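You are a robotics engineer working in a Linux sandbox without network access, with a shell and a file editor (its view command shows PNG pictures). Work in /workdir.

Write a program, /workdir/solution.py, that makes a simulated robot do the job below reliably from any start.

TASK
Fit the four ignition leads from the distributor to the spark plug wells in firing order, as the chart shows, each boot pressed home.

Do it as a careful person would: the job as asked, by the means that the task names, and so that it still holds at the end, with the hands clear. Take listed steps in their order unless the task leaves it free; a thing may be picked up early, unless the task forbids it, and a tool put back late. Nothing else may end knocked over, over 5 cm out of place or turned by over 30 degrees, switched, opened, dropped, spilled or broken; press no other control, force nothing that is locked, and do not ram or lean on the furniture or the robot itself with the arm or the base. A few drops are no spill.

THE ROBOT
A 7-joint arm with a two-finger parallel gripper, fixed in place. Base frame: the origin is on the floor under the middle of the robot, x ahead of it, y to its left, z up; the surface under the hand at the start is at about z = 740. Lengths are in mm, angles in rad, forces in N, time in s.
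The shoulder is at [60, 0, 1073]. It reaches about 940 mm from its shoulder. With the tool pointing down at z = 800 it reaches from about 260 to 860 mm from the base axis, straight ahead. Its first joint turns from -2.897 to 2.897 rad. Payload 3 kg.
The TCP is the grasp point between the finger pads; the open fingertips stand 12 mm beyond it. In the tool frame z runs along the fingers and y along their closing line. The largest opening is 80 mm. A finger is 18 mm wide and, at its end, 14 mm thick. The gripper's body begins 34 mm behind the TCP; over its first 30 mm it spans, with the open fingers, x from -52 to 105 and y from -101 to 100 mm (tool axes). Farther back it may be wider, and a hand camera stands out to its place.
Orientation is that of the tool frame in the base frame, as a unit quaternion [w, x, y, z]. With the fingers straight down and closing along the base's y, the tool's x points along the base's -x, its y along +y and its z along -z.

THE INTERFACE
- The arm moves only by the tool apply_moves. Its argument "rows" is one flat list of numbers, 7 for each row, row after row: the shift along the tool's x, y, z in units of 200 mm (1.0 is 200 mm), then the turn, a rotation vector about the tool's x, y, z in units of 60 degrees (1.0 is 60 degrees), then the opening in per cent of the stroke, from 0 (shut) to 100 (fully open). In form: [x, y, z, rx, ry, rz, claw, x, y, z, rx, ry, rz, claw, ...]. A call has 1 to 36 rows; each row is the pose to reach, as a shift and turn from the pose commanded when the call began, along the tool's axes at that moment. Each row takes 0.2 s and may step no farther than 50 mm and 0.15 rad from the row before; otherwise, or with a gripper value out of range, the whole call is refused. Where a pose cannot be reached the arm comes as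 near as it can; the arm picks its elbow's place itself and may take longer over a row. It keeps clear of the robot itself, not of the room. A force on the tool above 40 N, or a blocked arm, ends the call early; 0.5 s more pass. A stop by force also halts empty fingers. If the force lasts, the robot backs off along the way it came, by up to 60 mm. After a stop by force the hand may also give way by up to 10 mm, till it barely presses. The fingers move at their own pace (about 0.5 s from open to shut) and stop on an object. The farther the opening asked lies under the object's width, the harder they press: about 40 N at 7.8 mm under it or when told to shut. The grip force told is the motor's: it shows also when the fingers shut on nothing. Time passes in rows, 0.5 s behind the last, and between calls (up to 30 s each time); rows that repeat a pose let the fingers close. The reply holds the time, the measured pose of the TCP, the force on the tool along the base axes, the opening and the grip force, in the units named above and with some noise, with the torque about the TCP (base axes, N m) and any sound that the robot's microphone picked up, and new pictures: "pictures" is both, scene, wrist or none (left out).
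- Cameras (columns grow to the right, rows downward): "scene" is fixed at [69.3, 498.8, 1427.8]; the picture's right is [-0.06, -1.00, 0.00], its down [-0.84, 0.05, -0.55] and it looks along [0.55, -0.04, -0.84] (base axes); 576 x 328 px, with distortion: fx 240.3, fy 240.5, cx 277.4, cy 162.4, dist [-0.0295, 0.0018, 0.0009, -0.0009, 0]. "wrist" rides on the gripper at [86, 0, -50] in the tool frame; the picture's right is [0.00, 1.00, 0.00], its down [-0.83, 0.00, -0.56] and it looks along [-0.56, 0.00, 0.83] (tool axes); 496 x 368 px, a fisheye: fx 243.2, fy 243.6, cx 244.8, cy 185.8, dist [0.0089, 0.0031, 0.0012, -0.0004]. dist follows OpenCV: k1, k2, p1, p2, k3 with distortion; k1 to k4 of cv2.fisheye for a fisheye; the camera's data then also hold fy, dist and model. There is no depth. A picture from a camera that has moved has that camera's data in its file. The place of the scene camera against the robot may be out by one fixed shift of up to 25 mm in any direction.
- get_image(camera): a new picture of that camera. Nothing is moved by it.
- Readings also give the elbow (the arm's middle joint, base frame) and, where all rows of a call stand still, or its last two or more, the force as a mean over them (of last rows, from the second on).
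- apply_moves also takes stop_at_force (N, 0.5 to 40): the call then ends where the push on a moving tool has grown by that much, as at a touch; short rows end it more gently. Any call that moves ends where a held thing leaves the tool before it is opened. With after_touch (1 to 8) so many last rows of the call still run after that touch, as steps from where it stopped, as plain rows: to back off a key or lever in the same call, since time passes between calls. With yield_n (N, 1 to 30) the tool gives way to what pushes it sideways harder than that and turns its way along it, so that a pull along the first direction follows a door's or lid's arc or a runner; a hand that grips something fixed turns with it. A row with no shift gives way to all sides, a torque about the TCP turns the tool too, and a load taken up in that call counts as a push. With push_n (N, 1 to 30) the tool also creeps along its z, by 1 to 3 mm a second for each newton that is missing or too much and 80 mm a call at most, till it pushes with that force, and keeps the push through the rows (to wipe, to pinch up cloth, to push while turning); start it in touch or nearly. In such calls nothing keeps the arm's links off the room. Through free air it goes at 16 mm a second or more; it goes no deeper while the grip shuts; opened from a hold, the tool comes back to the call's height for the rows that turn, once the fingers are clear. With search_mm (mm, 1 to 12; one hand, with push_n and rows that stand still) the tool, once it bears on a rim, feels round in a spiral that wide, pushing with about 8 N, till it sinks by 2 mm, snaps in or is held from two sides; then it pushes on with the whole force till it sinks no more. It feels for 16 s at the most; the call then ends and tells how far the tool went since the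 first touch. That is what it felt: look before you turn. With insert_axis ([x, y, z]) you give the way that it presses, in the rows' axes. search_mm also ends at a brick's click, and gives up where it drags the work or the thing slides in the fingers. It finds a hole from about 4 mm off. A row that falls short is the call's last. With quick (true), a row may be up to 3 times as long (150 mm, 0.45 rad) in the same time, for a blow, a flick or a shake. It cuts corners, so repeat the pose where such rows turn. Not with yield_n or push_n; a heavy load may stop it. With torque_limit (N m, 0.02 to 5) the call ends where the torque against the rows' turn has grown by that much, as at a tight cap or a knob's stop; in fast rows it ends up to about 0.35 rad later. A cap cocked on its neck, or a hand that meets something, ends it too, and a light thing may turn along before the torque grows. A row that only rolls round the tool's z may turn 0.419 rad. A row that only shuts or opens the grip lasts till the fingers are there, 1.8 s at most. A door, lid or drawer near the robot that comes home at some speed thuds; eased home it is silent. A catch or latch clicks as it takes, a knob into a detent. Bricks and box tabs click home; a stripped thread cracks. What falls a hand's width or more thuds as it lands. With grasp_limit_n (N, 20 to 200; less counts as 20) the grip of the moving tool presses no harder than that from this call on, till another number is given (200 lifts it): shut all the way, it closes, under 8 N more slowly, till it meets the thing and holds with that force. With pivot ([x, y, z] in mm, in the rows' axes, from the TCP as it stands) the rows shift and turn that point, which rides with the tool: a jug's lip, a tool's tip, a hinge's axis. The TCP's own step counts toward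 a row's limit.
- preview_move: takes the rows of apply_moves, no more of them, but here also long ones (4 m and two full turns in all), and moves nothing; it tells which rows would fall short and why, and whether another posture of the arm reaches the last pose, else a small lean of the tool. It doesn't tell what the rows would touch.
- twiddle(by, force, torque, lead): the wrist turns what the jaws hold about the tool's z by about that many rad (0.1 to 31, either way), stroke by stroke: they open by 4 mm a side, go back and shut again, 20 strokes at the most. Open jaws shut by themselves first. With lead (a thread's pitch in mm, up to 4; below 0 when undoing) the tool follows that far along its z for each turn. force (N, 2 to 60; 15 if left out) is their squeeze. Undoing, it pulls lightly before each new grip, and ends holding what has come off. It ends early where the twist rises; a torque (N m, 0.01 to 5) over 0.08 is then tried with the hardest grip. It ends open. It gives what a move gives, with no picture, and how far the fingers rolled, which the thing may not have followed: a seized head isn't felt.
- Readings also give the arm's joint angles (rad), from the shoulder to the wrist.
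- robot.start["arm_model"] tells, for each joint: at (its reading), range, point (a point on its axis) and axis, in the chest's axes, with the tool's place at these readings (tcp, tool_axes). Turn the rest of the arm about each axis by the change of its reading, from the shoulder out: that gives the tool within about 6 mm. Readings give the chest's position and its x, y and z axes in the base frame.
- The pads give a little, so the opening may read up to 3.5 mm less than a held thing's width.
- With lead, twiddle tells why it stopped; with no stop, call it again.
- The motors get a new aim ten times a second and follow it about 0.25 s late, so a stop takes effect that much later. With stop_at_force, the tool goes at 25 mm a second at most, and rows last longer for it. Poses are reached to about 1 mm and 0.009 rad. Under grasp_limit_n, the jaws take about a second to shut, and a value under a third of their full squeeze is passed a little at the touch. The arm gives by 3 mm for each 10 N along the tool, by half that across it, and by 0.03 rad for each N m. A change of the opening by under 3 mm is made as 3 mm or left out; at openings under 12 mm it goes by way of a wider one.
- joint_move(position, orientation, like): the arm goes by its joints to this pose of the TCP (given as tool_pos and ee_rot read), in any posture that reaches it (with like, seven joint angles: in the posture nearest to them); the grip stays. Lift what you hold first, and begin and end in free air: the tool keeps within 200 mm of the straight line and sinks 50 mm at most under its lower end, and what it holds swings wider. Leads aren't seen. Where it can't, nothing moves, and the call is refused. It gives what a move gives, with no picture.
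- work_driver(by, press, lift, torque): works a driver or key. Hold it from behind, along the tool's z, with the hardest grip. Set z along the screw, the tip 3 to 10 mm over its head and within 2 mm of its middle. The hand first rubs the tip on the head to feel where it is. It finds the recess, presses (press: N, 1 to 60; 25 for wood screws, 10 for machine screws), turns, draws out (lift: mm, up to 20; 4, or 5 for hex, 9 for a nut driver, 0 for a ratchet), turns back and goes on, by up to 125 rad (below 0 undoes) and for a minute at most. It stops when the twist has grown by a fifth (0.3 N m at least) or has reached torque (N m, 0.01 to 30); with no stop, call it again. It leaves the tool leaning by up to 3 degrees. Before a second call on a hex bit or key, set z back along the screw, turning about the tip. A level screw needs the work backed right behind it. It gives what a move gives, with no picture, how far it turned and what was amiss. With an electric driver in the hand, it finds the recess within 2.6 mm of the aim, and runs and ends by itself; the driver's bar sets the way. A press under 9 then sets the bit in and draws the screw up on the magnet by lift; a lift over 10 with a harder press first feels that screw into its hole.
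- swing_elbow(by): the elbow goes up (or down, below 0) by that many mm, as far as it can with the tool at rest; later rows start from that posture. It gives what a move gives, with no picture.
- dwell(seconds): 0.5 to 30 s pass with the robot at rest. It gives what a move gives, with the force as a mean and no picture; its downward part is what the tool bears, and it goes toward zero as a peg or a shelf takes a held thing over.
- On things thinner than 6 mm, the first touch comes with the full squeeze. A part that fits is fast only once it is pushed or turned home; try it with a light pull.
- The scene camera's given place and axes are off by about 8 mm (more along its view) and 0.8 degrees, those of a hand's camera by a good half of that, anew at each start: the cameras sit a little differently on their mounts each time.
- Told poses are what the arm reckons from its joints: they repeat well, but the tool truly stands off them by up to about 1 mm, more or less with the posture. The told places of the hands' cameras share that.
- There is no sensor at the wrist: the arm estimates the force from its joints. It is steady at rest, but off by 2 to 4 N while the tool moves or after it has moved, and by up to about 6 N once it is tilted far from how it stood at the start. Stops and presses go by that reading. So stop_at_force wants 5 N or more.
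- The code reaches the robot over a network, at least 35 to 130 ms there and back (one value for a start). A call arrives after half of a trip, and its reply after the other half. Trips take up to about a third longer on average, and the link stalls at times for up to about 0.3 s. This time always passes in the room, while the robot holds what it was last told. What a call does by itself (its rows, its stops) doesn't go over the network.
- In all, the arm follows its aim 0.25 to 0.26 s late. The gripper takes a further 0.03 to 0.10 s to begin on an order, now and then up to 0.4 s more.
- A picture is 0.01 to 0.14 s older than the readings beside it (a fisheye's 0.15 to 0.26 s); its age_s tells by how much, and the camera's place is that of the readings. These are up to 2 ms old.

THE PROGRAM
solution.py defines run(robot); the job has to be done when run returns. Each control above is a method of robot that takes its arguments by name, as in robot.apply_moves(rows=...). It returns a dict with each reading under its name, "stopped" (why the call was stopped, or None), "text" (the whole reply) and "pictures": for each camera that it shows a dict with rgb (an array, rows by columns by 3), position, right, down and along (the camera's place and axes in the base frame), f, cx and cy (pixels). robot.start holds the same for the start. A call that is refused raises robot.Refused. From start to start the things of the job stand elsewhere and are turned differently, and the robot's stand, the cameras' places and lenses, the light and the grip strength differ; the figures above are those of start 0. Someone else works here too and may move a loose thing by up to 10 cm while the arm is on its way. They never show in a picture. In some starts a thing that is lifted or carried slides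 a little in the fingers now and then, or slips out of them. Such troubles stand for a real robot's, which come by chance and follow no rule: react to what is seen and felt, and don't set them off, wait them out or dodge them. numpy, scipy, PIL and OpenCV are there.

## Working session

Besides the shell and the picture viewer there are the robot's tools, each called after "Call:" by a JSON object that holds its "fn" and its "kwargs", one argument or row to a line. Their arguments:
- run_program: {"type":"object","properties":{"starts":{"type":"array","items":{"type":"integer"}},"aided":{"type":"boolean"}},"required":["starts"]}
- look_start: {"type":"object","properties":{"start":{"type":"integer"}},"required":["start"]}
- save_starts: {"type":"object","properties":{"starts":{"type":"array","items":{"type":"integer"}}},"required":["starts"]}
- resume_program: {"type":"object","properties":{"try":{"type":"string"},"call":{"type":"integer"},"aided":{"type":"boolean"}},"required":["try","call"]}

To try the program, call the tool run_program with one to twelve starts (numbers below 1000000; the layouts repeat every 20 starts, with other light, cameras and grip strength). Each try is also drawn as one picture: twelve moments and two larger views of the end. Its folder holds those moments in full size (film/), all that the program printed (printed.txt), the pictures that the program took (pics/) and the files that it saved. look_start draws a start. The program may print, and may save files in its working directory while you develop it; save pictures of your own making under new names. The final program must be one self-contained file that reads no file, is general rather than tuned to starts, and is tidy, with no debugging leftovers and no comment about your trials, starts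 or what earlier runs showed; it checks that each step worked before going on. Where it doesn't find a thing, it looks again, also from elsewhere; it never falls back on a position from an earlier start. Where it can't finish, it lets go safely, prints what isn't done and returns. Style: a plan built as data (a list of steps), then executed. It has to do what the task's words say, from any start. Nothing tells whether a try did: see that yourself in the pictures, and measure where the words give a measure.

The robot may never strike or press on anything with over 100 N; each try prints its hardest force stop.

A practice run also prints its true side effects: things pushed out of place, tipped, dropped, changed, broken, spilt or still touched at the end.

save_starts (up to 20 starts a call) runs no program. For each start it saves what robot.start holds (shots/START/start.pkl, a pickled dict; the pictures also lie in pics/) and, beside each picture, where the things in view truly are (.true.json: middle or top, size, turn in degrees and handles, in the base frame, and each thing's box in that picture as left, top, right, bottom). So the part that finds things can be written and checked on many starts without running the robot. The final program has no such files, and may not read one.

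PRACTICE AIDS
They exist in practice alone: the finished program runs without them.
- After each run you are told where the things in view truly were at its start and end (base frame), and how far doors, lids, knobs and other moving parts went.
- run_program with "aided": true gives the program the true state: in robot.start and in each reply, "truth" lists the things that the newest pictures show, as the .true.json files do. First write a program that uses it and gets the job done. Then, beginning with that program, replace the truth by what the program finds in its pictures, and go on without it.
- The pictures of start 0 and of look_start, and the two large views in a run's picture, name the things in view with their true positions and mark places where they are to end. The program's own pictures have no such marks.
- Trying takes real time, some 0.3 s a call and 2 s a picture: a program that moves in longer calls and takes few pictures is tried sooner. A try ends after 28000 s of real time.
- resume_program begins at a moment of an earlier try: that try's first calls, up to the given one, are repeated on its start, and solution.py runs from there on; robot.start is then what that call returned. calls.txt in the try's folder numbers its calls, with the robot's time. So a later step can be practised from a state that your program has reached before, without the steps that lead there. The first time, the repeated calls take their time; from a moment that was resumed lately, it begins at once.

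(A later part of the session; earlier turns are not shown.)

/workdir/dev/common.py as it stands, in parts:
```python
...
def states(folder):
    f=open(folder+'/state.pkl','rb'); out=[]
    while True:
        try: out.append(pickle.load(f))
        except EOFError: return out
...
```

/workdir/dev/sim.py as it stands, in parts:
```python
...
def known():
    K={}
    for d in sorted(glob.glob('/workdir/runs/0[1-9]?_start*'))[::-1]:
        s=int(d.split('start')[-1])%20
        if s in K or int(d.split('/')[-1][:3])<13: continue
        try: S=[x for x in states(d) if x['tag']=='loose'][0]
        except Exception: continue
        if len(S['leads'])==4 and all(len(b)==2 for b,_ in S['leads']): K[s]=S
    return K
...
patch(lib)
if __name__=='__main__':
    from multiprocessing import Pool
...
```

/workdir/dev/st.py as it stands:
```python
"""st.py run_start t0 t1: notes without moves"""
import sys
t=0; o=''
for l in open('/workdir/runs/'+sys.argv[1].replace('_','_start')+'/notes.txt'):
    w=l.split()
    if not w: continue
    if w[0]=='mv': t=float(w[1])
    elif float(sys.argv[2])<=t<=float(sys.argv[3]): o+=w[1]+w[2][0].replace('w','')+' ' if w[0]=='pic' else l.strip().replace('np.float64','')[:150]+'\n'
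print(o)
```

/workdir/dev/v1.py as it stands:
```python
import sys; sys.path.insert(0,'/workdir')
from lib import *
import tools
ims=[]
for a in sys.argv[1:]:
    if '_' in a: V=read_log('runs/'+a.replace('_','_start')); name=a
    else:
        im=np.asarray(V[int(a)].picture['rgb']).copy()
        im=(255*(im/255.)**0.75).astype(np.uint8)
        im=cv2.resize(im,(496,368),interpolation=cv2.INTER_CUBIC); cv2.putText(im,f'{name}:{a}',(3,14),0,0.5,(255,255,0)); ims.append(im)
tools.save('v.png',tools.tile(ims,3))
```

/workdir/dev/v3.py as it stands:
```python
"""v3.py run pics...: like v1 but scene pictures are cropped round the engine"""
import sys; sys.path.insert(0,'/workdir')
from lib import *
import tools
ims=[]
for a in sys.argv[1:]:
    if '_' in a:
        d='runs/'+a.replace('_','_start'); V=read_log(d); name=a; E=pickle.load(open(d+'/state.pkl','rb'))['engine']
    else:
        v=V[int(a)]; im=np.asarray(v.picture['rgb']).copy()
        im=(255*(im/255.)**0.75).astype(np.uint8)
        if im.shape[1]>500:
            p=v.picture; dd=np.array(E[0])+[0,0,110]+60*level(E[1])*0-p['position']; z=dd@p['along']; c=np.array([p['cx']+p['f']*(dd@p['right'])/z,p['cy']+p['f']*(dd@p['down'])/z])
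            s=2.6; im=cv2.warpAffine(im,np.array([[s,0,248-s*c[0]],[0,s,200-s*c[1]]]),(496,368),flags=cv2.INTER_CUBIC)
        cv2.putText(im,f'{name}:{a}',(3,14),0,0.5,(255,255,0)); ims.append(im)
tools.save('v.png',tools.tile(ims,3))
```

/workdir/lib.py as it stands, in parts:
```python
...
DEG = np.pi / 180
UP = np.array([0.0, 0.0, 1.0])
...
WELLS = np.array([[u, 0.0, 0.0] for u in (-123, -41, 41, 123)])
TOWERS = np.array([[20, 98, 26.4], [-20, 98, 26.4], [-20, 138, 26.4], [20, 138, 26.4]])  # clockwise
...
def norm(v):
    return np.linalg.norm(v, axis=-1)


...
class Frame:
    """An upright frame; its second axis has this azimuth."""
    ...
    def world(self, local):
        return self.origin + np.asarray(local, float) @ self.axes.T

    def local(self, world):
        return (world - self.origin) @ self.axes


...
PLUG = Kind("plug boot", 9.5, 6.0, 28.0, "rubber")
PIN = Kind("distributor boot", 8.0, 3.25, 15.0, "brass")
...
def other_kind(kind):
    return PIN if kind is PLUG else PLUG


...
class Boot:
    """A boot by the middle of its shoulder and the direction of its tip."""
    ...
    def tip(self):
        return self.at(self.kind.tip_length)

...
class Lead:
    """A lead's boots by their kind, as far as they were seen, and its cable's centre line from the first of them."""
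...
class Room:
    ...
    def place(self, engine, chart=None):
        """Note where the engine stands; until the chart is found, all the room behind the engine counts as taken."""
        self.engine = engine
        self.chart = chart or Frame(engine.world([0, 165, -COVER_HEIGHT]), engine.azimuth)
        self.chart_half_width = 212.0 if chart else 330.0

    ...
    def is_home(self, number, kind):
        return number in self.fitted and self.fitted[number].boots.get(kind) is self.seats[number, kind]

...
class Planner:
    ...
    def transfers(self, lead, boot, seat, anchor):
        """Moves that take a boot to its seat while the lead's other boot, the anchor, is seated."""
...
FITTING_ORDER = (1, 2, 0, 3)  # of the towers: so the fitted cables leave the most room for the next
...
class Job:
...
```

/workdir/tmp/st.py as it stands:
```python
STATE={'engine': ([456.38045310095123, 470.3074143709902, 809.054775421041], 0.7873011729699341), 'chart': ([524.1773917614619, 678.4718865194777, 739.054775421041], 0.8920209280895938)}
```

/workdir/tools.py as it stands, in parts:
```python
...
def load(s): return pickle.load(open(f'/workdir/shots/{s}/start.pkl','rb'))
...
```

```bash
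cd /workdir && python dev/v3.py 024_67 40 41 42 44 45 46 152 154 158; python dev/st.py 024_67 1430 1497 | cut -c1-170 | grep -v "^try"; cd dev; python lands.py 024 | cut -c1-200 | tail -60
```

```text
151 move cost 11.72 alpha 45 [ 8.  0. 18.] [-22, -90, 490] h7 t[0, 0] -> [-40, -7, 18] h7 t[0, -45] q [-1.    0.79  2.46  1.96 -0.48  1.82  0.58]
landing [ 8. 12.  0.]
152 truth held est-true [ 0.71  0.86 -0.45] tilt 0.16 3 yaw -19.00
wall True [0.14 0.64 0.15] [ 0.17  0.62 -0.32]
press [-0.06 -0.15 -0.69] 8 [-1.7 -3.4  0.7]

60 w  41 a  40 from  323,-119 t,  0  h166 aim  53,  5 | bulk  15, -3 gap -45, -2 |  51   9 z  26 t8
60 w 123 a  45 from -308, -92 t,  0  h158 aim  50,  3 | bulk  16, -3 gap -45,  1 |  49  -2 z  26 t8
60 w-123 a  40 from -365,   2 t,  0   h16 aim  53,  1 | bulk  15, -2 gap -45, -4 |  50  10 z  26 t7
60 w -41 a -70 from  312,  -7 t,  0  h151 aim  53,  6 | bulk -27, -1 gap -41,-80 |  42 -24 z  33 t9
62 w  41 a  40 from -437, -46 t,  0  h157 aim  55,  6 | bulk  15, -3 gap -46, -1 |  53   8 z  25 t7
62 w 123 a  45 from  328, -81 t,  0  h157 aim  50,  4 | bulk  16, -3 gap -45,  2 |  45  -3 z  25 t10
62 w-123 a -70 from -316,  41 t,  0  h172 aim  55,  4 | bulk  15, -3 gap -44,  1 |  50  -5 z  25 t8
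62 w -41 a  45 from  315, -86 t,  0   h14 aim  51,  4 | bulk  53, -2 gap -54,  2 |  35 -20 z  25 t8
64 w  41 a  46 from -283, -67 t,  0   h22 aim  51,  1 | bulk   1, -4 gap -45, -2 |  28  -4 z  26 t9
64 w 123 a -70 from  389, -23 t,  0  h-68 aim  36, 36 | bulk  15, -2 gap -42,  3 |  35  23 z  25 t14
64 w-123 a -70 from -401,-104 t,  0  h172 aim  55,  4 | bulk  15, -4 gap -46, -2 |  49  -3 z  26 t10
64 w -41 a  45 from  283, -82 t,  0   h15 aim  51,  3 | bulk  14, -3 gap -70,-16 |  50 -14 z  26 t5
66 w  41 a  40 from  317, -90 t,  0  h157 aim  55,  6 | bulk  15, -4 gap -46, -2 |  54   1 z  26 t6
66 w 123 a  45 from -428, -27 t,  0  h157 aim  50,  4 | bulk  16, -3 gap -46, -2 |  45  -3 z  26 t9
66 w-123 a  46 from  333, -56 t,  0   h15 aim  53,  2 | bulk  20, -3 gap -94,-15 |  40 -13 z  26 t11
66 w -41 a  40 from -287, -86 t,  0    h7 aim  50,  6 | bulk  19, -3 gap -93,-16 |  41  -6 z  26 t9
67 w  41 a  40 from -331, -68 t,  0  h157 aim  55,  6 | bulk  17, 10 gap -125,-81 |  59   4 z  25 t23
67 w  41 a  40 from  355, -30 t,  0  h157 aim  55,  6 | bulk  16, -3 gap -43,  5 |  54   3 z  26 t6
67 w 123 a -70 from -403,  46 t,  0  h-23 aim  50,  4 | bulk  18, -4 gap -47, 14 |  47  10 z  25 t12
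67 w-123 a  40 from  335, -34 t,  0   h22 aim  51,  1 | bulk  39, -3 gap -84,  8 |  41   5 z  26 t11
67 w -41 a  45 from  279, -52 t,  0    h7 aim  50,  6 | bulk  15, 10 gap -44,-25 |  66 -64 z   4 t51
67 w -41 a -70 from -312, -85 t,  0  h157 aim -51,  0 | bulk  61, 19 gap  57,-80 |  33 -52 z -30 t16
68 w  41 a  40 from  386, -92 t,  0  h157 aim  55,  6 | bulk  15, -3 gap -44, -1 |  52  21 z  24 t12
68 w 123 a  45 from -373, -80 t,  0  h157 aim  50,  4 | bulk  16, -3 gap -47,  0 |  43  17 z  24 t13
68 w-123 a  40 from  247,  63 t,  0   h15 aim  53,  2 | bulk  16, -3 gap -48,  1 |  50  17 z  25 t9
68 w -41 a -70 from -258, -89 t,  0  h165 aim  50,  1 | bulk  15, -2 gap -45, -2 |  47  -5 z  25 t9
69 w  41 a  45 from -307, -88 t, -9   h23 aim  51,  0 | bulk  -7,  1 gap -54,-16 |  26   3 z  27 t10
69 w 123 a  44 from  393, -53 t,  0  h158 aim  50,  3 | bulk  16, -3 gap -43,  1 |  48   4 z  26 t9
69 w-123 a  40 from -392, -94 t,  0    h0 aim  55,  4 | bulk  17, -2 gap -98,-28 |  49   3 z  26 t7
69 w -41 a  45 from  309,  -8 t,  0   h15 aim  51,  3 | bulk  38, -2 gap -90,  3 |  34 -16 z  25 t12
70 w  41 a  40 from  361, -92 t,  0  h157 aim  55,  6 | bulk  16, -2 gap -43,  3 |  54   1 z  26 t6
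70 w 123 a  46 from -227,-140 t,  0  h150 aim  51,  6 | bulk   8, -4 gap -45, -4 |  45  -3 z  26 t9
70 w-123 a -70 from  206,-136 t,  0  h172 aim  55,  4 | bulk  16, -4 gap -47,  1 |  51  -6 z  26 t8
70 w -41 a -70 from -387,  29 t,  0  h165 aim  50,  1 | bulk  16, -3 gap -45,  1 |  47  -7 z  26 t10
73 w  41 a  40 from  257, -44 t,  0  h157 aim  55,  6 | bulk  16, -3 gap -46,  2 |  51  11 z  25 t8
73 w 123 a  45 from  364, -24 t,  0  h157 aim  50,  4 | bulk  15, -4 gap -46,  0 |  47   1 z  25 t10
73 w-123 a  45 from -303, -67 t,  0   h30 aim  52,-12 | bulk  16, -3 gap -46,  0 |  47  14 z  24 t18
73 w -41 a -70 from -434, -45 t,  0  h165 aim  50,  1 | bulk  15, -3 gap -46, -1 |  47   5 z  25 t10
76 w  41 a  40 from  395,  22 t,  0  h158 aim  55,  5 | bulk  17, -3 gap -41,  3 |  52  -1 z  26 t6
76 w 123 a  45 from -408, -41 t,  0  h158 aim  50,  3 | bulk  16, -3 gap -46, -1 |  49  -2 z  26 t8
76 w-123 a -70 from -237,-118 t,  0 h-179 aim  51,  3 | bulk  15, -4 gap -47, -4 |  48  -5 z  26 t9
76 w -41 a  45 from  308,  16 t,  0   h16 aim  52,  2 | bulk  20, -3 gap -104,-25 |  40  -5 z  26 t9
77 w  41 a  40 from -446, 105 t,  0  h158 aim  55,  5 | bulk  14, -0 gap -76,-25 |  55  -0 z  25 t3
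77 w 123 a  40 from -311, -79 t,  0  h158 aim  50,  3 | bulk  15, -3 gap -44, -4 |  48  -5 z  25 t9
77 w-123 a  45 from  291,  38 t,  0   h15 aim  53,  2 | bulk  17, -2 gap -89,-19 |  48  15 z  25 t8
77 w -41 a -70 from  215, -97 t,  0  h165 aim  50,  1 | bulk  16, -3 gap -47,  0 |  48  -5 z  25 t10
78 w  41 a  45 from  396, -53 t,  0    h7 aim  52,  2 | bulk  15, -3 gap -44,  1 |  52  -0 z  26 t8
78 w 123 a -70 from -371, -71 t,  0  h-53 aim  44, 25 | bulk  16, -2 gap -46,  1 |  39   9 z  26 t11
78 w-123 a  40 from  282, -82 t,  0   h22 aim  53, -4 | bulk  50, -3 gap -61, 13 |  44  -4 z  25 t15
78 w -41 a -70 from -283, -48 t,  0  h164 aim  50,  2 | bulk  16, -3 gap -46,  5 |  48   5 z  25 t12
```

View /workdir/tmp/v.png

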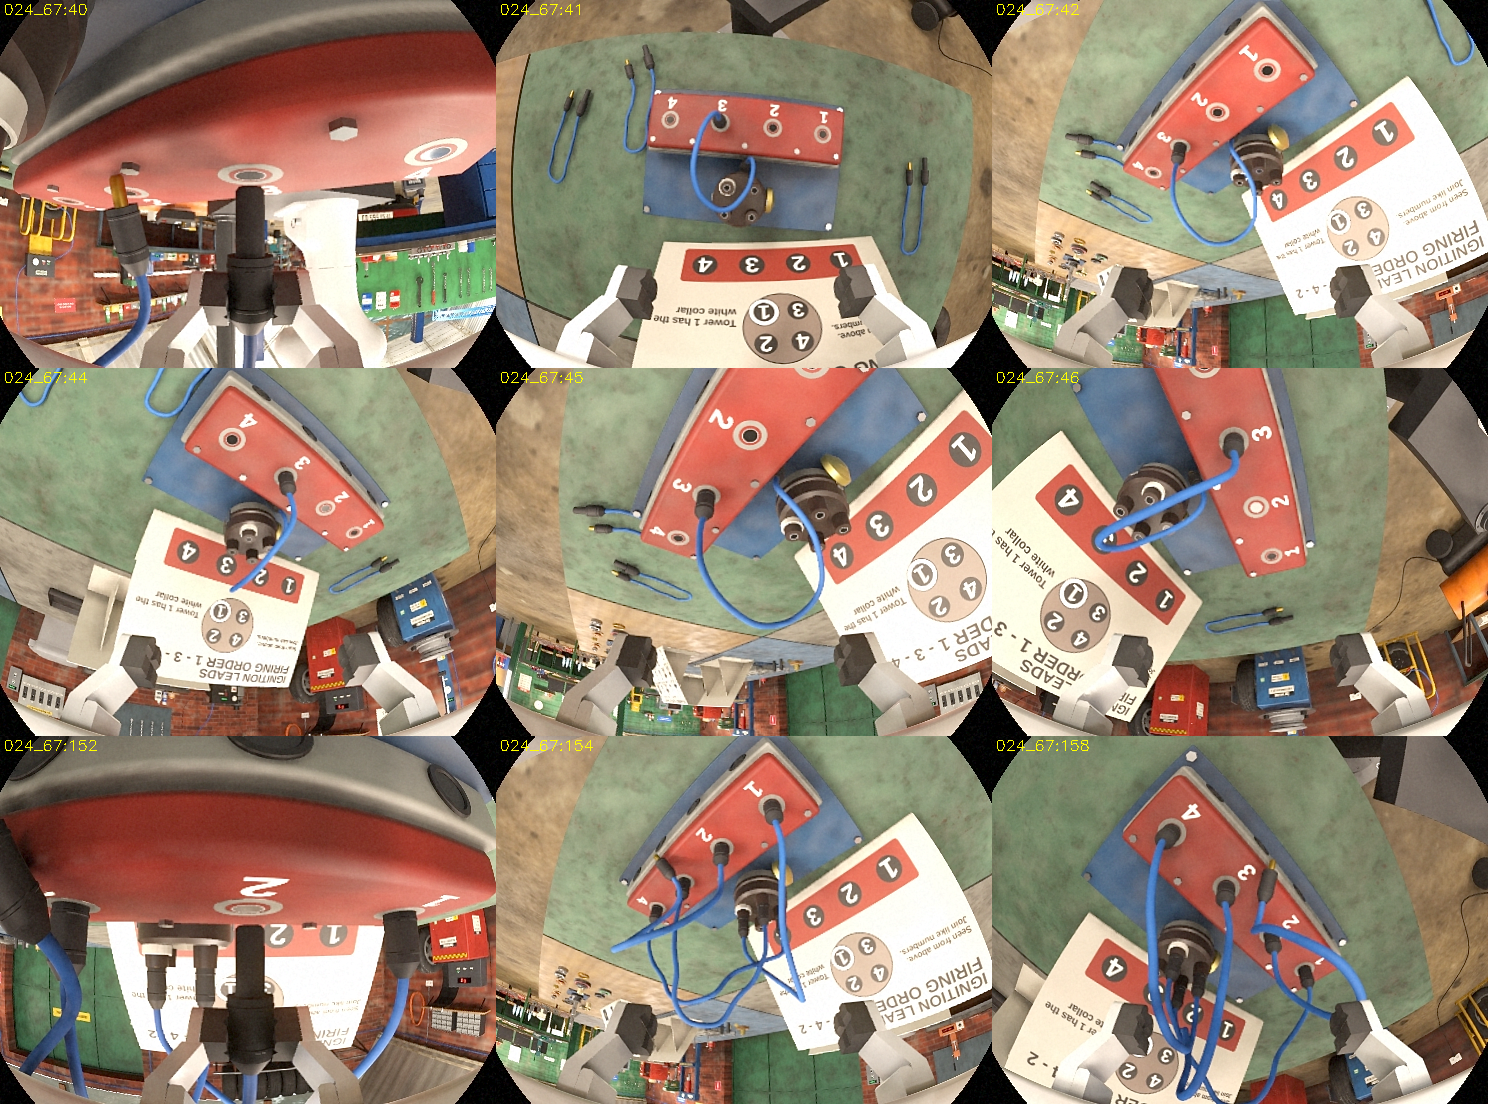

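```bash
cd /workdir && python dev/st.py 024_67 1560 3420 | grep -v "^try\|^found\|^pairs\|^wall" | sed 's/found [a-z ]*boot.*//; s/ q \[.*//' | cut -c1-150 | head -150
```

```text
159 move cost 13.83 alpha 40 [ 7.2  0.  19.3] [-193, -172, 490] h40 t[0, 0] -> [-287, -60, -53] h40 t[0, 50]
TROUBLE the boot is not home yet
160 161s STEP seat the fourth lead's distributor boot 1 1617.90
162 163 164 165 standout plug boot 2.00 1.62
standout distributor boot 1.00 1.77
standout plug boot 2.00 1.20
standout distributor boot 0.50 0.81
standout plug boot 1.25 1.50
standout distributor boot 1.25 1.02
166 167 168 169 170 
loose ['p-1', 'd1']
choices [(42, -9), (100, -68)]
171 172 move cost 109.46 alpha 110 [21.3  0.   2.9] [-227, -31, -3] h-160 t[-23, -37] -> [-227, -31, 305] h-160 t[0, 0]
173 174s hang ahead/left/up [-33.8  44.4 -29.7] tilt 87
move cost 17.84 alpha 110 [20.9  0.   3.1] [-186, -167, 490] h39 t[0, 0] -> [-312, -11, -56] h39 t[0, -20]
175 176 177 178 179 pairs []
180 181 182 183 
loose []
TROUBLE no loose lead is in sight
184 185s STEP seat the fourth lead's distributor boot 2 1770.40
186 187 188 189 190 
loose ['p1', 'd1']
choices [(57, -65), (82, -6)]
191 192 truth study est-true [-0.01 -0.05 -1.28] tilt 90.00 90 yaw 79.00
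move cost 58.04 alpha -125 [-19.8   0.   -4.9] [-268, -12, -53] h-56 t[0, 35] -> [-268, -12, 305] h-56 t[0, 0]
193 ready 0.83
194 195s hang ahead/left/up [ -77.8  -86.9 -205.3] tilt 68
move cost 16.18 alpha -125 [-19.7   0.   -4.8] [-209, -186, 490] h-161 t[0, 0] -> [-306, -82, -52] h-161 t[0, 35]
196 197 198 199 200 
loose ['p1', 'd1']
choices [(40, -67), (55, -7)]
201 202 truth study est-true [-0.67 -0.38 -1.28] tilt 90.00 90 yaw -24.00
move cost 40.36 alpha 110 [20.4  0.   0.4] [-305, -82, -53] h21 t[0, -20] -> [-305, -82, 305] h21 t[0, 0]
203 ready 0.65
204 205s hang ahead/left/up [  68.   106.  -208.6] tilt 64
move cost 9.05 alpha 110 [20.3  0.   0.2] [-203, -180, 490] h42 t[0, 0] -> [-288, -86, -52] h42 t[0, -20]
206 207 208 209 210 
loose ['p1', 'd1']
choices [(40, -8), (69, -68)]
211 212 move cost 53.87 alpha -125 [-16.7   0.   -9.3] [-360, -31, -49] h-52 t[13, 4] -> [-360, -31, 305] h-52 t[0, 0]
213 ready 0.82
214 215s hang ahead/left/up [ 9.88 -0.14  5.7 ] tilt 126
move cost 19.66 alpha -125 [-17.2   0.   -9.8] [-213, -190, 490] h-136 t[0, 0] -> [-339, -61, -59] h-136 t[0, 35]
TROUBLE no lead comes to lie well
216 217s STEP seat the fourth lead's distributor boot 3 2066.50
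218 219 220 221 222 
loose ['p1', 'd1']
choices [(40, -28), (98, -90)]
223 224 move cost 99.06 alpha -125 [-19.8   0.   -4.9] [-319, -44, -55] h-140 t[0, 35] -> [-319, -44, 305] h-140 t[0, 0]
225 ready 0.64
226 227s hang ahead/left/up [ 8.48  0.58 -2.6 ] tilt 125
move cost 14.77 alpha -125 [-19.9   0.   -4.2] [-215, -192, 490] h176 t[0, 0] -> [-299, -106, -53] h176 t[0, 35]
228 229 230 231 232 
loose ['p-1', 'd1']
choices [(42, -88), (76, -27)]
233 234 truth study est-true [-0.5  -0.27 -1.28] tilt 90.00 90 yaw -94.00
move cost 42.48 alpha -140 [-17.8   0.   -9.9] [-345, -89, -53] h131 t[0, 50] -> [-345, -89, 305] h131 t[0, 0]
235 ready 0.83
236 237s hang ahead/left/up [ -60.7   55.6 -165.8] tilt 64
move cost 14.26 alpha -140 [-18.    0.   -9.7] [-227, -204, 490] h-157 t[0, 0] -> [-357, -82, -52] h-157 t[0, 50]
238 239 240 241 242 
loose ['p1', 'd-1']
choices [(40, -88), (103, -31)]
243 244 truth study est-true [-0.07  0.06 -3.28] tilt 90.00 96 yaw -24.00
move cost 42.48 alpha -140 [-17.8   0.   -9.9] [-361, -83, -53] h-157 t[0, 50] -> [-361, -83, 305] h-157 t[0, 0]
245 ready 0.82
246 247s hang ahead/left/up [ -74.7   42.  -174.3] tilt 66
move cost 16.62 alpha -140 [-18.6   0.   -9.9] [-234, -213, 490] h-155 t[0, 0] -> [-383, -82, -52] h-155 t[0, 50]
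TROUBLE no lead comes to lie well
248 249s STEP seat the fourth lead's distributor boot 4 2380.70
250 251 252 253 254 
loose ['p-1', 'd-1']
choices [(40, -31), (57, -102)]
255 256 move cost 69.57 alpha -140 [-17.8   0.   -9.9] [-368, -4, -55] h-79 t[0, 50] -> [-368, -4, 305] h-79 t[0, 0]
257 ready -0.28
TROUBLE the distributor boot is no longer where it was
258 259s STEP seat the fourth lead's distributor boot 5 2439.70
260 261 262 263 264 
loose ['pd-1']
choices [(42, -95)]
265 266 truth study est-true [-0.28 -0.26 -3.28] tilt 90.00 95 yaw -43.00
move cost 42.12 alpha -125 [-19.8   0.   -4.9] [-355, 12, -53] h-177 t[0, 35] -> [-355, 12, 305] h-177 t[0, 0]
267 ready 0.75
268 269s hang ahead/left/up [ -91.9   39.8 -143.4] tilt 67
move cost 8.40 alpha -125 [-19.5   0.   -4.8] [-200, -178, 490] h-163 t[0, 0] -> [-306, -57, -52] h-163 t[0, 35]
270 271 272 273 274 
loose ['p-1', 'd1']
choices [(40, -89), (107, -27)]
275 276 truth study est-true [-1.34  0.59 -3.28] tilt 90.00 95 yaw -28.00
move cost 42.48 alpha -140 [-17.8   0.   -9.9] [-305, -57, -53] h-161 t[0, 50] -> [-305, -57, 305] h-161 t[0, 0]
277 ready 0.83
278 279s hang ahead/left/up [ -82.8   38.9 -167.6] tilt 67
move cost 11.77 alpha -140 [-18.1   0.   -9.6] [-218, -195, 490] h-159 t[0, 0] -> [-332, -82, -52] h-159 t[0, 50]
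280 281 282 283 284 
loose ['pd-1']
choices [(40, -85)]
285 286 truth study est-true [-0.33 -0.73 -3.28] tilt 90.00 95 yaw -24.00
move cost 40.36 alpha -110 [-20.4   0.    0.4] [-331, -83, -53] h-157 t[0, 20] -> [-331, -83, 305] h-157 t[0, 0]
287 ready -0.15
TROUBLE the plug boot is no longer where it was
288 289s STEP seat the fourth lead's distributor boot 6 2696.60
290 291 292 293 294 
loose ['pd-1']
choices [(42, -83)]
295 296 truth study est-true [-0.32 -0.36 -1.28] tilt 90.00 90 yaw 4.00
move cost 42.59 alpha -110 [-20.4   0.    0.4] [-327, -80, -53] h-131 t[0, 20] -> [-327, -80, 305] h-131 t[0, 0]
297 ready -0.36
TROUBLE the plug boot is no longer where it was
298 299s STEP seat the fourth lead's distributor boot 7 2757.50
300 301 302 303 304 
loose ['pd-1']
choices [(42, -78)]
305 306 truth study est-true [-0.36 -0.76 -1.28] tilt 90.00 90 yaw 5.00
move cost 41.52 alpha -125 [-19.8   0.   -4.9] [-337, -79, -53] h-130 t[0, 35] -> [-337, -79, 305] h-130 t[0, 0]
307 ready 0.34
308 TROUBLE something is in the fingers' way
309 310s STEP seat the fourth lead's distributor boot 8 2827.50
311 312 313 314 315 
loose ['p-1', 'd1']
choices [(42, 17), (84, -39)]
316 317 move cost 87.72 alpha 70 [16.5  0.  10.3] [-381, 30, -24] h-112 t[-18, -37] -> [-381, 30, 305] h-112 t[0, 0]
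318 319s hang ahead/left/up [ -1.8  35.6 -43.4] tilt 43
move cost 14.67 alpha 70 [16.3  0.  10.1] [-205, -183, 490] h-6 t[0, 0] -> [-298, -81, -62] h-6 t[0, 20]
refused [ 0.88 -0.06  0.8   1.7  -0.2   1.7  -1.26]
320 321 322 323 324 
loose ['pd-1']
choices [(66, -61)]
325 326 truth study est-true [-0.32 -0.19 -2.28] tilt 90.00 95 yaw 5.00
move cost 74.61 alpha -90 [-19.    0.    7.3] [-275, -119, -50] h-124 t[14, 20] -> [-275, -119, 305] h-124 t[0, 0]
327 ready 0.70
328 329s hang ahead/left/up [ 8.67  0.   -8.9 ] tilt 92
move cost 2.36 alpha -90 [-18.6   0.    9.4] [-203, -180, 490] h-138 t[0, 0] -> [-287, -86, -52] h-138 t[0, 0]
330 331 332 333 334 
loose ['p1', 'd1']
choices [(41, -57), (85, 1)]
335 336 truth study est-true [-0.6   1.06 -1.28] tilt 90.00 86 yaw 124.00
move cost 44.61 alpha 90 [19.   0.   7.3] [-382, 85, -53] h175 t[-8, 0] -> [-342, 67, 305] h175 t[0, 0]
337 ready 0.62
338 339s hang ahead/left/up [  62.8  101.4 -238. ] tilt 49
move cost 13.14 alpha 90 [18.6  0.   7.3] [-193, -172, 490] h40 t[0, 0] -> [-287, -61, -52] h40 t[0, 0]
TROUBLE no lead comes to lie well
340 341s STEP seat the fourth lead's distributor boot 9 3127.80
342 343 344 345 346 
loose ['pd1']
choices [(39, -56)]
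347 348 truth study est-true [ 0.04 -0.07 -1.28] tilt 90.00 86 yaw -3.00
move cost 45.03 alpha -110 [-20.4   0.    0.4] [-288, -60, -53] h-132 t[0, 20] -> [-288, -60, 305] h-132 t[0, 0]
349 ready 0.83
350 351s hang ahead/left/up [ -83.   -87.7 -225.2] tilt 54
move cost 2.71 alpha -110 [-21.    0.    0.1] [-213, -190, 490] h-136 t[0, 0] -> [-314, -86, -52] h-136 t[0, 20]
```

```bash
cd /workdir && python dev/v1.py 024_67 171 191 201 211 223 233 265 285 295 325 335 347
```

```text
(no output)
```

View /workdir/tmp/v.png

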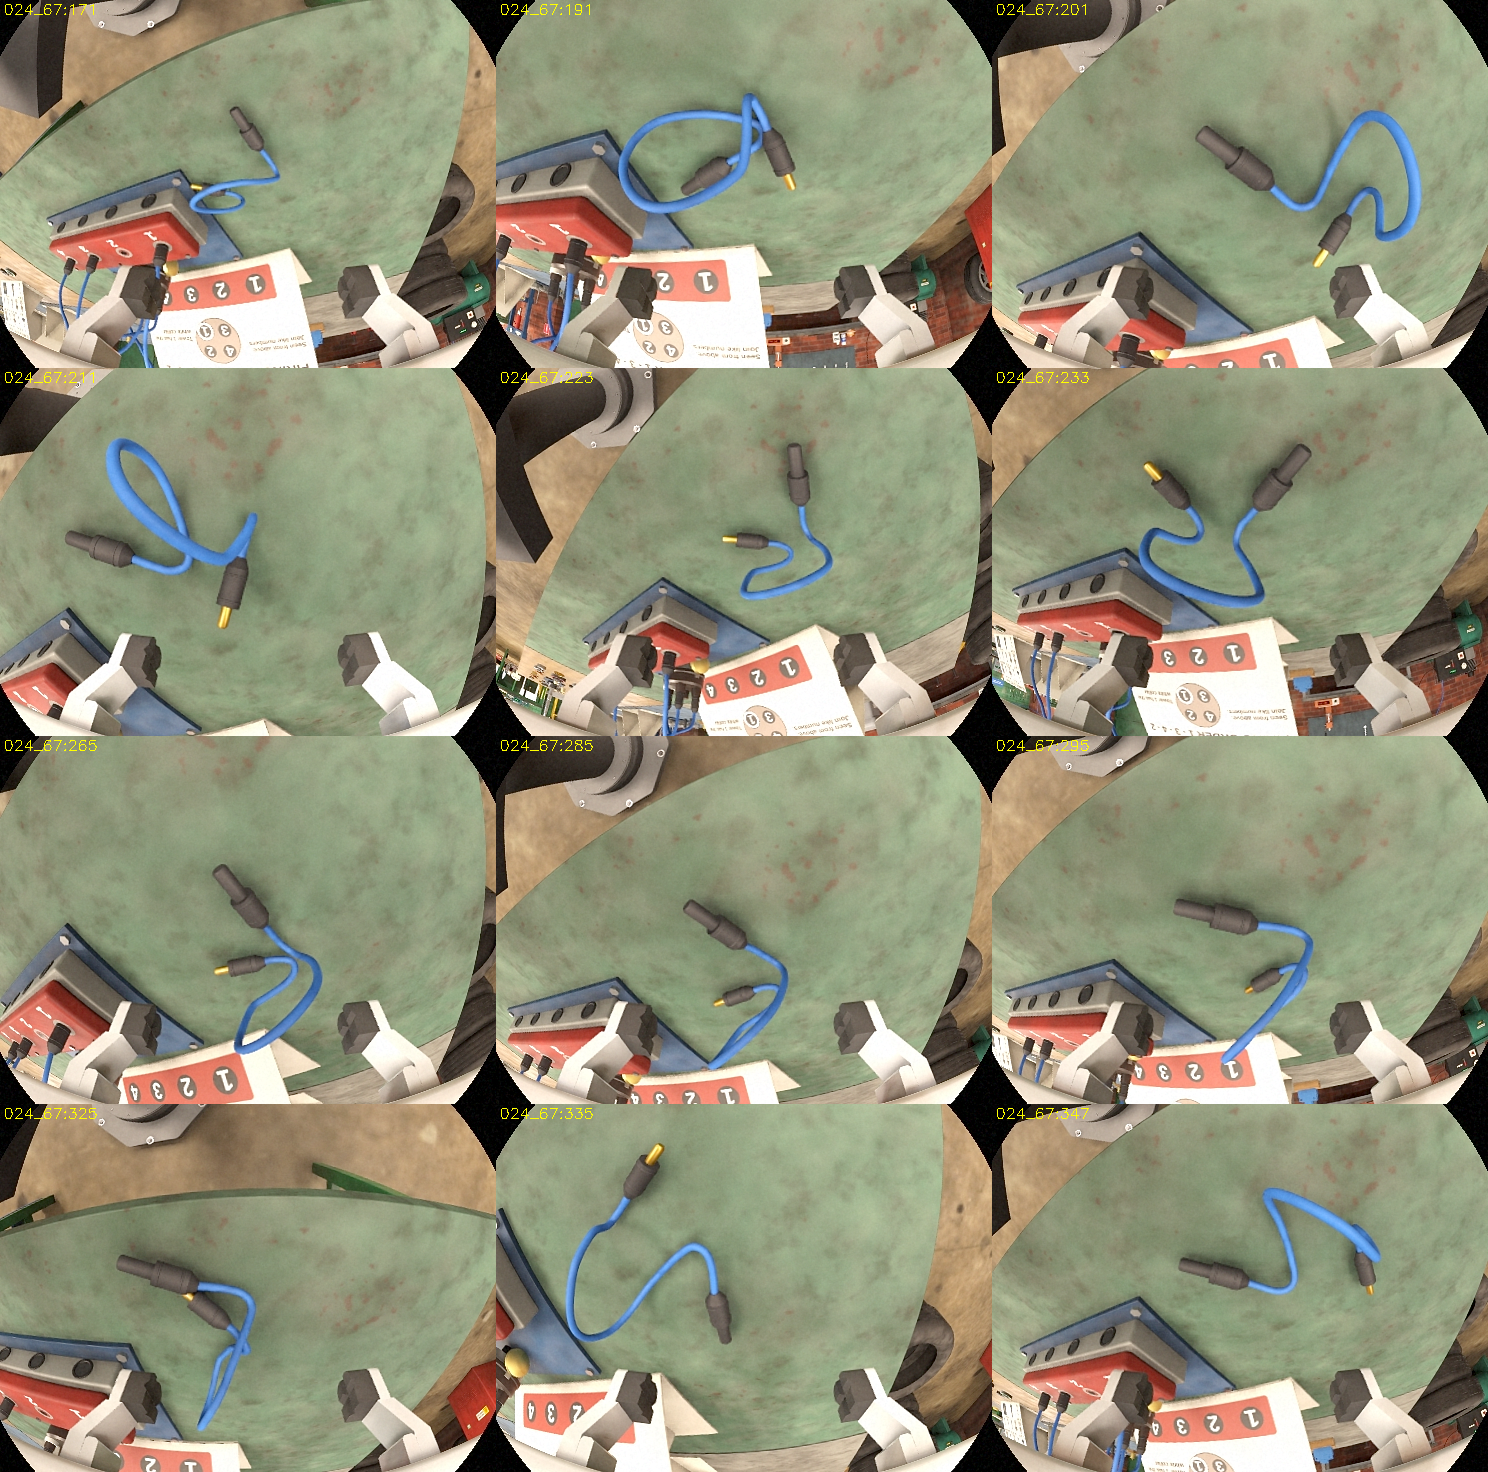

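```bash
cd /workdir && cat > dev/rp.py <<'E'
"""replay: a Job with the room as it was at the last state before picture n"""
import sys; sys.path.insert(0,'/workdir')
from lib import *
import lib
class R:
    Refused=RuntimeError
def states(name):
    f=open('/workdir/runs/'+name.replace('_','_start')+'/state.pkl','rb'); out=[]
    while True:
        try: out.append(pickle.load(f))
        except EOFError: return out
def job_of(name,S):
    r=R(); r.start=pickle.load(open(f"/workdir/shots/{int(name.split('_')[1])%20}/start.pkl",'rb'))
    job=Job(r); room=job.room
    room.place(Frame(*S['engine']),Frame(*S['chart'])); room.sockets=room.engine.world(np.concatenate([WELLS,TOWERS]))
    for n,t in enumerate(FITTING_ORDER):
        room.seats[n,PLUG]=Boot(PLUG,room.sockets[(1,3,4,2)[t]-1],-UP); room.seats[n,PIN]=Boot(PIN,room.sockets[4+t],-UP)
    for B,line in S['leads']:
        lead=Lead({k:Boot(k,*B[k.name]) for nm in B for k in(PLUG,PIN) if k.name==nm},line); num=None
        for k,b in list(lead.boots.items()):
            for n in range(4):
                if norm(room.seats[n,k].shoulder-b.shoulder)<2.5: lead.boots[k]=room.seats[n,k]; num=n
        if num is None: room.loose.append(lead)
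        else: room.fitted[num]=lead
    return job
if __name__=='__main__':
    import glob
    lib.note=lambda *a:None
    for d in sorted(x for r in sys.argv[1:] for x in glob.glob(f'/workdir/runs/{r}_start*')):
        name=d.split('/')[-1].replace('_start','_')
        for S in states(name):
            if S['tag']!='watch': continue
            job=job_of(name,S); room=job.room
            for n,lead in room.fitted.items():
                for k in (PLUG,PIN):
                    if room.is_home(n,k): continue
                    b=lead.boots.get(k)
                    if b is None: print(name,S['n'],n,k.name,'unseen'); continue
                    if b.tip[2]>room.engine.origin[2]-5 and b.axis[2]<-0.8: continue
                    M=job.planner.transfers(lead,b,room.seats[n,k],lead.boots[other_kind(k)])
                    print(name,S['n'],n,k.name[:4],room.engine.local(b.tip).round(),(b.axis@room.engine.axes).round(1),[(round(m.cost),round(np.arctan2(m.held.axis[0],m.held.axis[2])/DEG)) for m in M[:1]],flush=True)
E
python dev/rp.py 019 020 024
```

```text
019_22 52 1 distributor boot unseen
019_22 84 1 dist [124. -90. -66.] [ 0.5 -0.5 -0.7] [(18, 50)]
019_23 56 1 distributor boot unseen
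019_23 79 1 dist [215. -22. -21.] [ 0.9  0.2 -0.4] [(17, 50)]
019_23 143 3 distributor boot unseen
019_23 170 3 distributor boot unseen
019_23 214 2 plug boot unseen
019_23 214 3 distributor boot unseen
019_24 102 2 distributor boot unseen
019_24 135 2 distributor boot unseen
019_24 176 0 plug boot unseen
019_24 176 2 distributor boot unseen
019_24 211 0 plug boot unseen
019_24 211 2 dist [-56.  13.   2.] [ 0.5 -0.3 -0.8] [(32, 40)]
019_25 52 1 distributor boot unseen
019_25 118 2 distributor boot unseen
019_29 40 0 dist [ 21.  45. -25.] [ 0.6 -0.2 -0.7] []
019_29 61 0 dist [19. -2.  3.] [ 0.7  0.2 -0.7] [(63, 60)]
019_29 111 2 dist [-104.   26.   -1.] [ 0.5  0.4 -0.7] [(54, 50)]
019_29 120 2 dist [-124.   25.    3.] [-0.6  0.3 -0.8] [(143, 30)]
019_31 71 1 dist [158. -23. -43.] [-0.4  0.6 -0.8] []
019_34 46 1 dist [115. -24.   2.] [ 0.3 -0.7 -0.6] [(282, -75)]
020_43 106 3 dist [  4. -12.  49.] [ 0.7 -0.7 -0.3] [(74, 60)]
020_43 115 3 dist [ 2. -8. 48.] [ 0.7 -0.7 -0.3] [(111, 60)]
020_48 76 2 dist [-117.   44.    2.] [-0.9  0.2 -0.3] [(189, -75)]
020_49 66 1 dist [103.  -1.  -0.] [-0.4 -0.5 -0.8] [(72, -50)]
020_49 75 1 dist [97. -4.  4.] [-0.6 -0.6 -0.6] [(192, -40)]
020_57 159 3 distributor boot unseen
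020_57 217 2 plug boot unseen
020_57 227 2 plug boot unseen
020_57 310 2 dist [-17. -45. -21.] [ 0.9  0.4 -0.2] []
020_57 316 2 dist [-16. -45. -18.] [ 0.9  0.4 -0.1] []
020_57 361 2 dist [-27.  40.  -2.] [ 0.7  0.7 -0.3] [(490, -75)]
020_57 369 2 dist [-28.  43.   5.] [ 0.7  0.7 -0.1] [(499, -75)]
020_57 418 2 dist [-25.  33.  11.] [ 0.8  0.6 -0. ] [(446, -75)]
020_57 424 2 dist [-26.  41.  10.] [0.7 0.7 0. ] [(515, 40)]
024_60 138 3 dist [-86. -66. -61.] [-0.2  0.  -1. ] [(43, -60)]
024_67 47 0 dist [-43.  37. -24.] [-0.5 -0.5 -0.7] []
024_67 159 3 dist [ 32. -57.  -6.] [ 0.3 -0.6 -0.7] [(83, -75)]
024_67 382 3 dist [-38. -80. -41.] [-0.2 -0.6 -0.8] [(19, 40)]
```

```bash
cd /workdir && python dev/st.py 024_60 854 1270 | grep -v "^found\|^pairs" | sed 's/found [a-z ]*boot.*//; s/ q \[.*//' | cut -c1-150 | head -70; python dev/s.py 019 20 27 | cut -c1-500
```

```text
STEP seat the fourth lead's plug boot 0 854.90
89 90 91 92 93 
loose ['pd-1']
choices [(39, -6)]
94 95 truth study est-true [-1.18 -1.02 -3.51] tilt 90.00 95 yaw -43.00
move cost 38.65 alpha 90 [19.   0.   7.3] [309, -2, -53] h-9 t[0, 0] -> [309, -2, 305] h-9 t[0, 0]
96 ready 0.81
97 98s hang ahead/left/up [ 137.1   35.7 -286.9] tilt 47
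move cost 1.23 alpha 90 [19.1  0.   7. ] [242, -129, 490] h-29 t[0, 0] -> [309, -8, -53] h-29 t[0, 0]
99 100 101 102 103 
loose ['pd-1']
choices [(39, -5)]
104 105 truth study est-true [-1.02 -1.03 -2.51] tilt 90.00 95 yaw -53.00
move cost 38.65 alpha 90 [19.   0.   7.3] [312, -8, -53] h-18 t[0, 0] -> [312, -8, 305] h-18 t[0, 0]
106 ready 0.82
107 108s hang ahead/left/up [ 138.1   32.9 -281.5] tilt 48
move cost 1.17 alpha 90 [19.1  0.   7.8] [242, -129, 490] h-29 t[0, 0] -> [309, -8, -52] h-29 t[0, 0]
109 110 111 112 113 
loose ['pd-1']
choices [(12, -3)]
114 115 truth study est-true [-0.52 -0.47 -2.51] tilt 90.00 95 yaw -52.00
move cost 11.65 alpha -70 [-15.4   0.   13.4] [312, -7, -53] h164 t[0, -20] -> [312, -7, 305] h164 t[0, 0]
116 ready 0.65
117 move cost 146.96 alpha -70 [-15.5   0.   12.9] [-26, -90, 490] h151 t[0, 0] -> [-44, -6, 19] h151 t[0, 70]
landing [  8. -20.   0.]
118 truth held est-true [ 2.95  0.35 -1.24] tilt 0.34 6 yaw -140.00
try [ 0.34 -0.02 -0.37]
try [-0.89  0.57 -0.77]
try [-2.47  9.14 -0.19]
try [-2.74 -0.35 -0.82]
try [-5.35  0.01 -2.22]
try [-5.48  0.38 -4.03]
wall True [ 0.37  0.39 -0.19] [-4.28 -0.15 -0.77]
press [-0.8 -1.1 21. ] 6 [-0.4 -3.6 -2.3]
press [-1.4 -1.2 21.3] 6 [-0.4 -2.4 -4.8]
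press [ 1.2  0.2 15.8] 6 [-1.  -3.2 -2.9]
press [-0.6 -0.5 12.7] 6 [-0.4 -4.   0.2]
press [-1.   0.  12.9] 6 [-1.4 -4.4 -0.4]
TROUBLE the boot is not home yet
119 120s STEP seat the fourth lead's plug boot 1 1162.30
121 122 123 124 125 126 127 128 standout plug boot 9.00 4.32
free [(0.36)] [-73. -43. -17.] False
129 130 
free [(0.45), (0.57)] [-31. -40.   2.] False
truth free est-true [ 30.7 -14.   41.1] tilt 83.66 10 yaw -146.00
move cost 68.05 alpha 30 [ 7.8  0.  17.5] [-39, -1, 28] h61 t[0, -30] -> [-39, -1, 19] h61 t[0, -30]
131 press [-0.13  0.57 -0.11] 7 [-1.3 -1.   2.7]
STEP seat the fourth lead's distributor boot 0 1266.30

== 20 All four leads are fitted. 
1P@30 c40a110 c9a110 c10a40 c12a40 helderr3 d7 p-0 | 1D@231 f c9a60 d1 p-0 
2P@311 c4a45 c6a45 d11 p-1 | 2D@434 f c8a50 helderr3 d1 p3 
3P@514 c4a40 c3a40 d4 p-0 | 3D@617 f c22a50 d4 p-0 
4P@728 c4a40 c13a40 d4 p8 p-2 | 4D@838 f c20a40 d4 p-0 | check @947 | stand @967
== 27 All four leads are fitted. 
1P@29 c39a90 c10a90 c8a40 c10a40 helderr5 d7 p-0 | 1D@230 f f c33a-40 d1 p0 
2P@332 c4a45 c6a45 d5 p-0 | 2D@434 f c44a-75 d8 p0 
3P@553 c13a-70 c6a-70 d4 p-2 | 3D@653 f c32a40 d1 p0 
4P@748 c39a90 c8a90 c4a45 c74a45 d7 p4 p-0 | 4D@956 f c114a30 !fingers did not close on distributor boot alone SNAG | 4D.1@1035 f c60a-75 d7 p-1 | check @1150 | stand @1164
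```

```bash
cd /workdir && python dev/st.py 024_67 60 700 | grep -v "^found\|^pairs\|^try\|^wall" | sed 's/found [a-z ]*boot.*//; s/ q \[.*//' | cut -c1-130 | head -60;  python dev/st.py 024_67 1315 1440 | grep -v "^found\|^pairs\|^try\|^wall" | sed 's/found [a-z ]*boot.*//; s/ q \[.*//' | cut -c1-130
```

```text
9 calibrate 53 rms 0.37 max 1.22 mount [-3.75 -3.79  2.69 -0.15 -0.13  0.3   1.  ] z [349.8 364.3 809.2]
chart [-76.5 199.8 -70. ] 5.00 0.74
STEP read the chart 0 60.90
10 collar [144.   47.2  39.2  39.2]
read (0, 2, 3, 1) [0.93 0.97 0.9  0.96] [0.93 0.77 0.9  0.74]
STEP seat the first lead's plug boot 0 64.70
11 12 13 14 15 
loose ['pd-1', 'pd-1', 'pd-1', 'pd-1']
choices [(39, 0), (39, -90), (7, 0), (36, 0)]
16 17 truth study est-true [-0.05  0.19 -1.28] tilt 90.00 91 yaw -56.00
move cost 38.65 alpha 90 [19.   0.   7.3] [-209, -98, -53] h-11 t[0, 0] -> [-209, -98, 305] h-11 t[0, 0]
18 ready 0.70
19 20s hang ahead/left/up [  69.2  -72.2 -182. ] tilt 49
move cost 9.77 alpha 90 [18.6  0.   7.9] [-217, -194, 490] h69 t[0, 0] -> [-317, -93, -52] h69 t[0, 0]
21 22 23 24 25 
loose ['pd-1', 'pd-1', 'pd-1', 'pd-1']
choices [(39, 0), (7, 0), (39, -79), (36, 0)]
26 27 truth study est-true [-0.69 -0.27 -2.28] tilt 90.00 95 yaw 38.00
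move cost 38.65 alpha 90 [19.   0.   7.3] [-321, -93, -53] h79 t[0, 0] -> [-321, -93, 305] h79 t[0, 0]
28 ready 0.70
29 30s hang ahead/left/up [ 174.8  -13.2 -277.9] tilt 37
move cost 6.13 alpha 90 [19.6  0.   7.4] [-217, -194, 490] h69 t[0, 0] -> [-318, -93, -52] h69 t[0, 0]
31 32 33 34 35 
loose ['pd-1', 'pd-1', 'pd-1', 'pd-1']
choices [(39, 0), (7, 0), (9, -49), (33, 0)]
36 37 truth study est-true [ 0.29  0.08 -2.28] tilt 90.00 94 yaw 71.00
move cost 9.30 alpha 40 [ 6.6  0.  19.2] [-331, -68, -53] h117 t[0, 50] -> [-331, -68, 305] h117 t[0, 0]
38 ready 0.83
39 move cost 9.58 alpha 40 [ 6.4  0.  19.8] [50, -83, 490] h157 t[0, 0] -> [44, 7, 19] h157 t[0, -40]
landing [-12.  16.   0.]
40 truth held est-true [-2.45 -1.75  0.48] tilt 0.05 8 yaw 126.00
press [-0.41 -0.5  -0.06] 1 [ 0.6 -0.5  0.1]
STEP seat the first lead's distributor boot 0 375.90
41 42 43 44 45 46 
free [(0.32), (0.45), (0.36), (0.18)] [-43.  37. -24.] False
truth free est-true [-32.    7.2  32. ] tilt 41.97 23 yaw 104.00
options 0 999 0 999
move cost 1.00 alpha 50 [13.3  0.  13.7] [42, -2, 19] h37 t[0, -50] -> [42, -2, 305] h37 t[0, 0]
47 move cost 22.07 alpha 50 [13.6  0.  13.9] [203, -114, 490] h-24 t[0, 0] -> [283, 68, -58] h-24 t[0, 40]
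TROUBLE the boot is not home yet
48 49s STEP seat the first lead's distributor boot 1 470.70
50 51 52 53 54 55 56 57 58 
loose ['pd-1', 'pd-1', 'pd-1', 'pd1']
choices [(39, 0), (7, 0), (32, 0), (57, -51)]
59 60 truth study est-true [-0.66  0.66 -1.28] tilt 90.00 85 yaw -49.00
move cost 60.37 alpha 90 [19.   0.   7.3] [281, 76, -53] h-9 t[-8, 0] -> [281, 76, 305] h-9 t[0, 0]
61 ready 0.32
62 TROUBLE something is in the fingers' way
63 64s STEP seat the first lead's distributor boot 2 540.90
65 66 67 68 69 
loose ['pd-1', 'pd-1', 'pd-1', 'pd1']
choices [(39, 0), (7, 0), (33, 0), (82, -43)]
70 71 truth study est-true [-0.91  0.64 -0.28] tilt 90.00 90 yaw -61.00
move cost 6.80 alpha 40 [ 6.6  0.  19.2] [355, -30, -53] h-16 t[0, 50] -> [355, -30, 305] h-16 t[0, 0]
72 ready 0.83
73 move cost 9.79 alpha 40 [ 6.2  0.  19.4] [53, -83, 490] h157 t[0, 0] -> [44, 7, 19] h157 t[0, -40]
landing [-12.  16.   0.]
74 truth held est-true [-2.63 -0.77  0.08] tilt 0.16 6 yaw 100.00
press [-0.13  0.21 -0.23] 2 [-1.3 -0.2  0.5]
TROUBLE the boot is not home yet
STEP seat the fourth lead's plug boot 0 1315.70
134 135 136 137 138 
loose ['pd1']
choices [(82, -44)]
139 140 truth study est-true [-1.41 -0.64 -0.28] tilt 90.00 88 yaw -53.00
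move cost 85.00 alpha 90 [19.  0. 10.] [290, 131, -46] h-8 t[-22, -10] -> [290, 131, 305] h-8 t[0, 0]
141 142s hang ahead/left/up [  37.8  -22.  -207.2] tilt 34
move cost 5.02 alpha 90 [19.2  0.  10. ] [239, -132, 490] h-30 t[0, 0] -> [309, -8, -56] h-30 t[0, 0]
143 144 145 146 147 
loose ['pd-1']
choices [(4, -46)]
148 149 truth study est-true [-0.36  0.2  -2.28] tilt 90.00 93 yaw -76.00
move cost 3.65 alpha 45 [ 8.3  0.  18.6] [279, -52, -53] h-29 t[0, 45] -> [279, -52, 305] h-29 t[0, 0]
150 ready 0.83
151 
```

```bash
cd /workdir && python dev/v1.py 024_67 16 17 26 36 59 139 148 149 024_60 15 25 94 114
```

```text
(no output)
```

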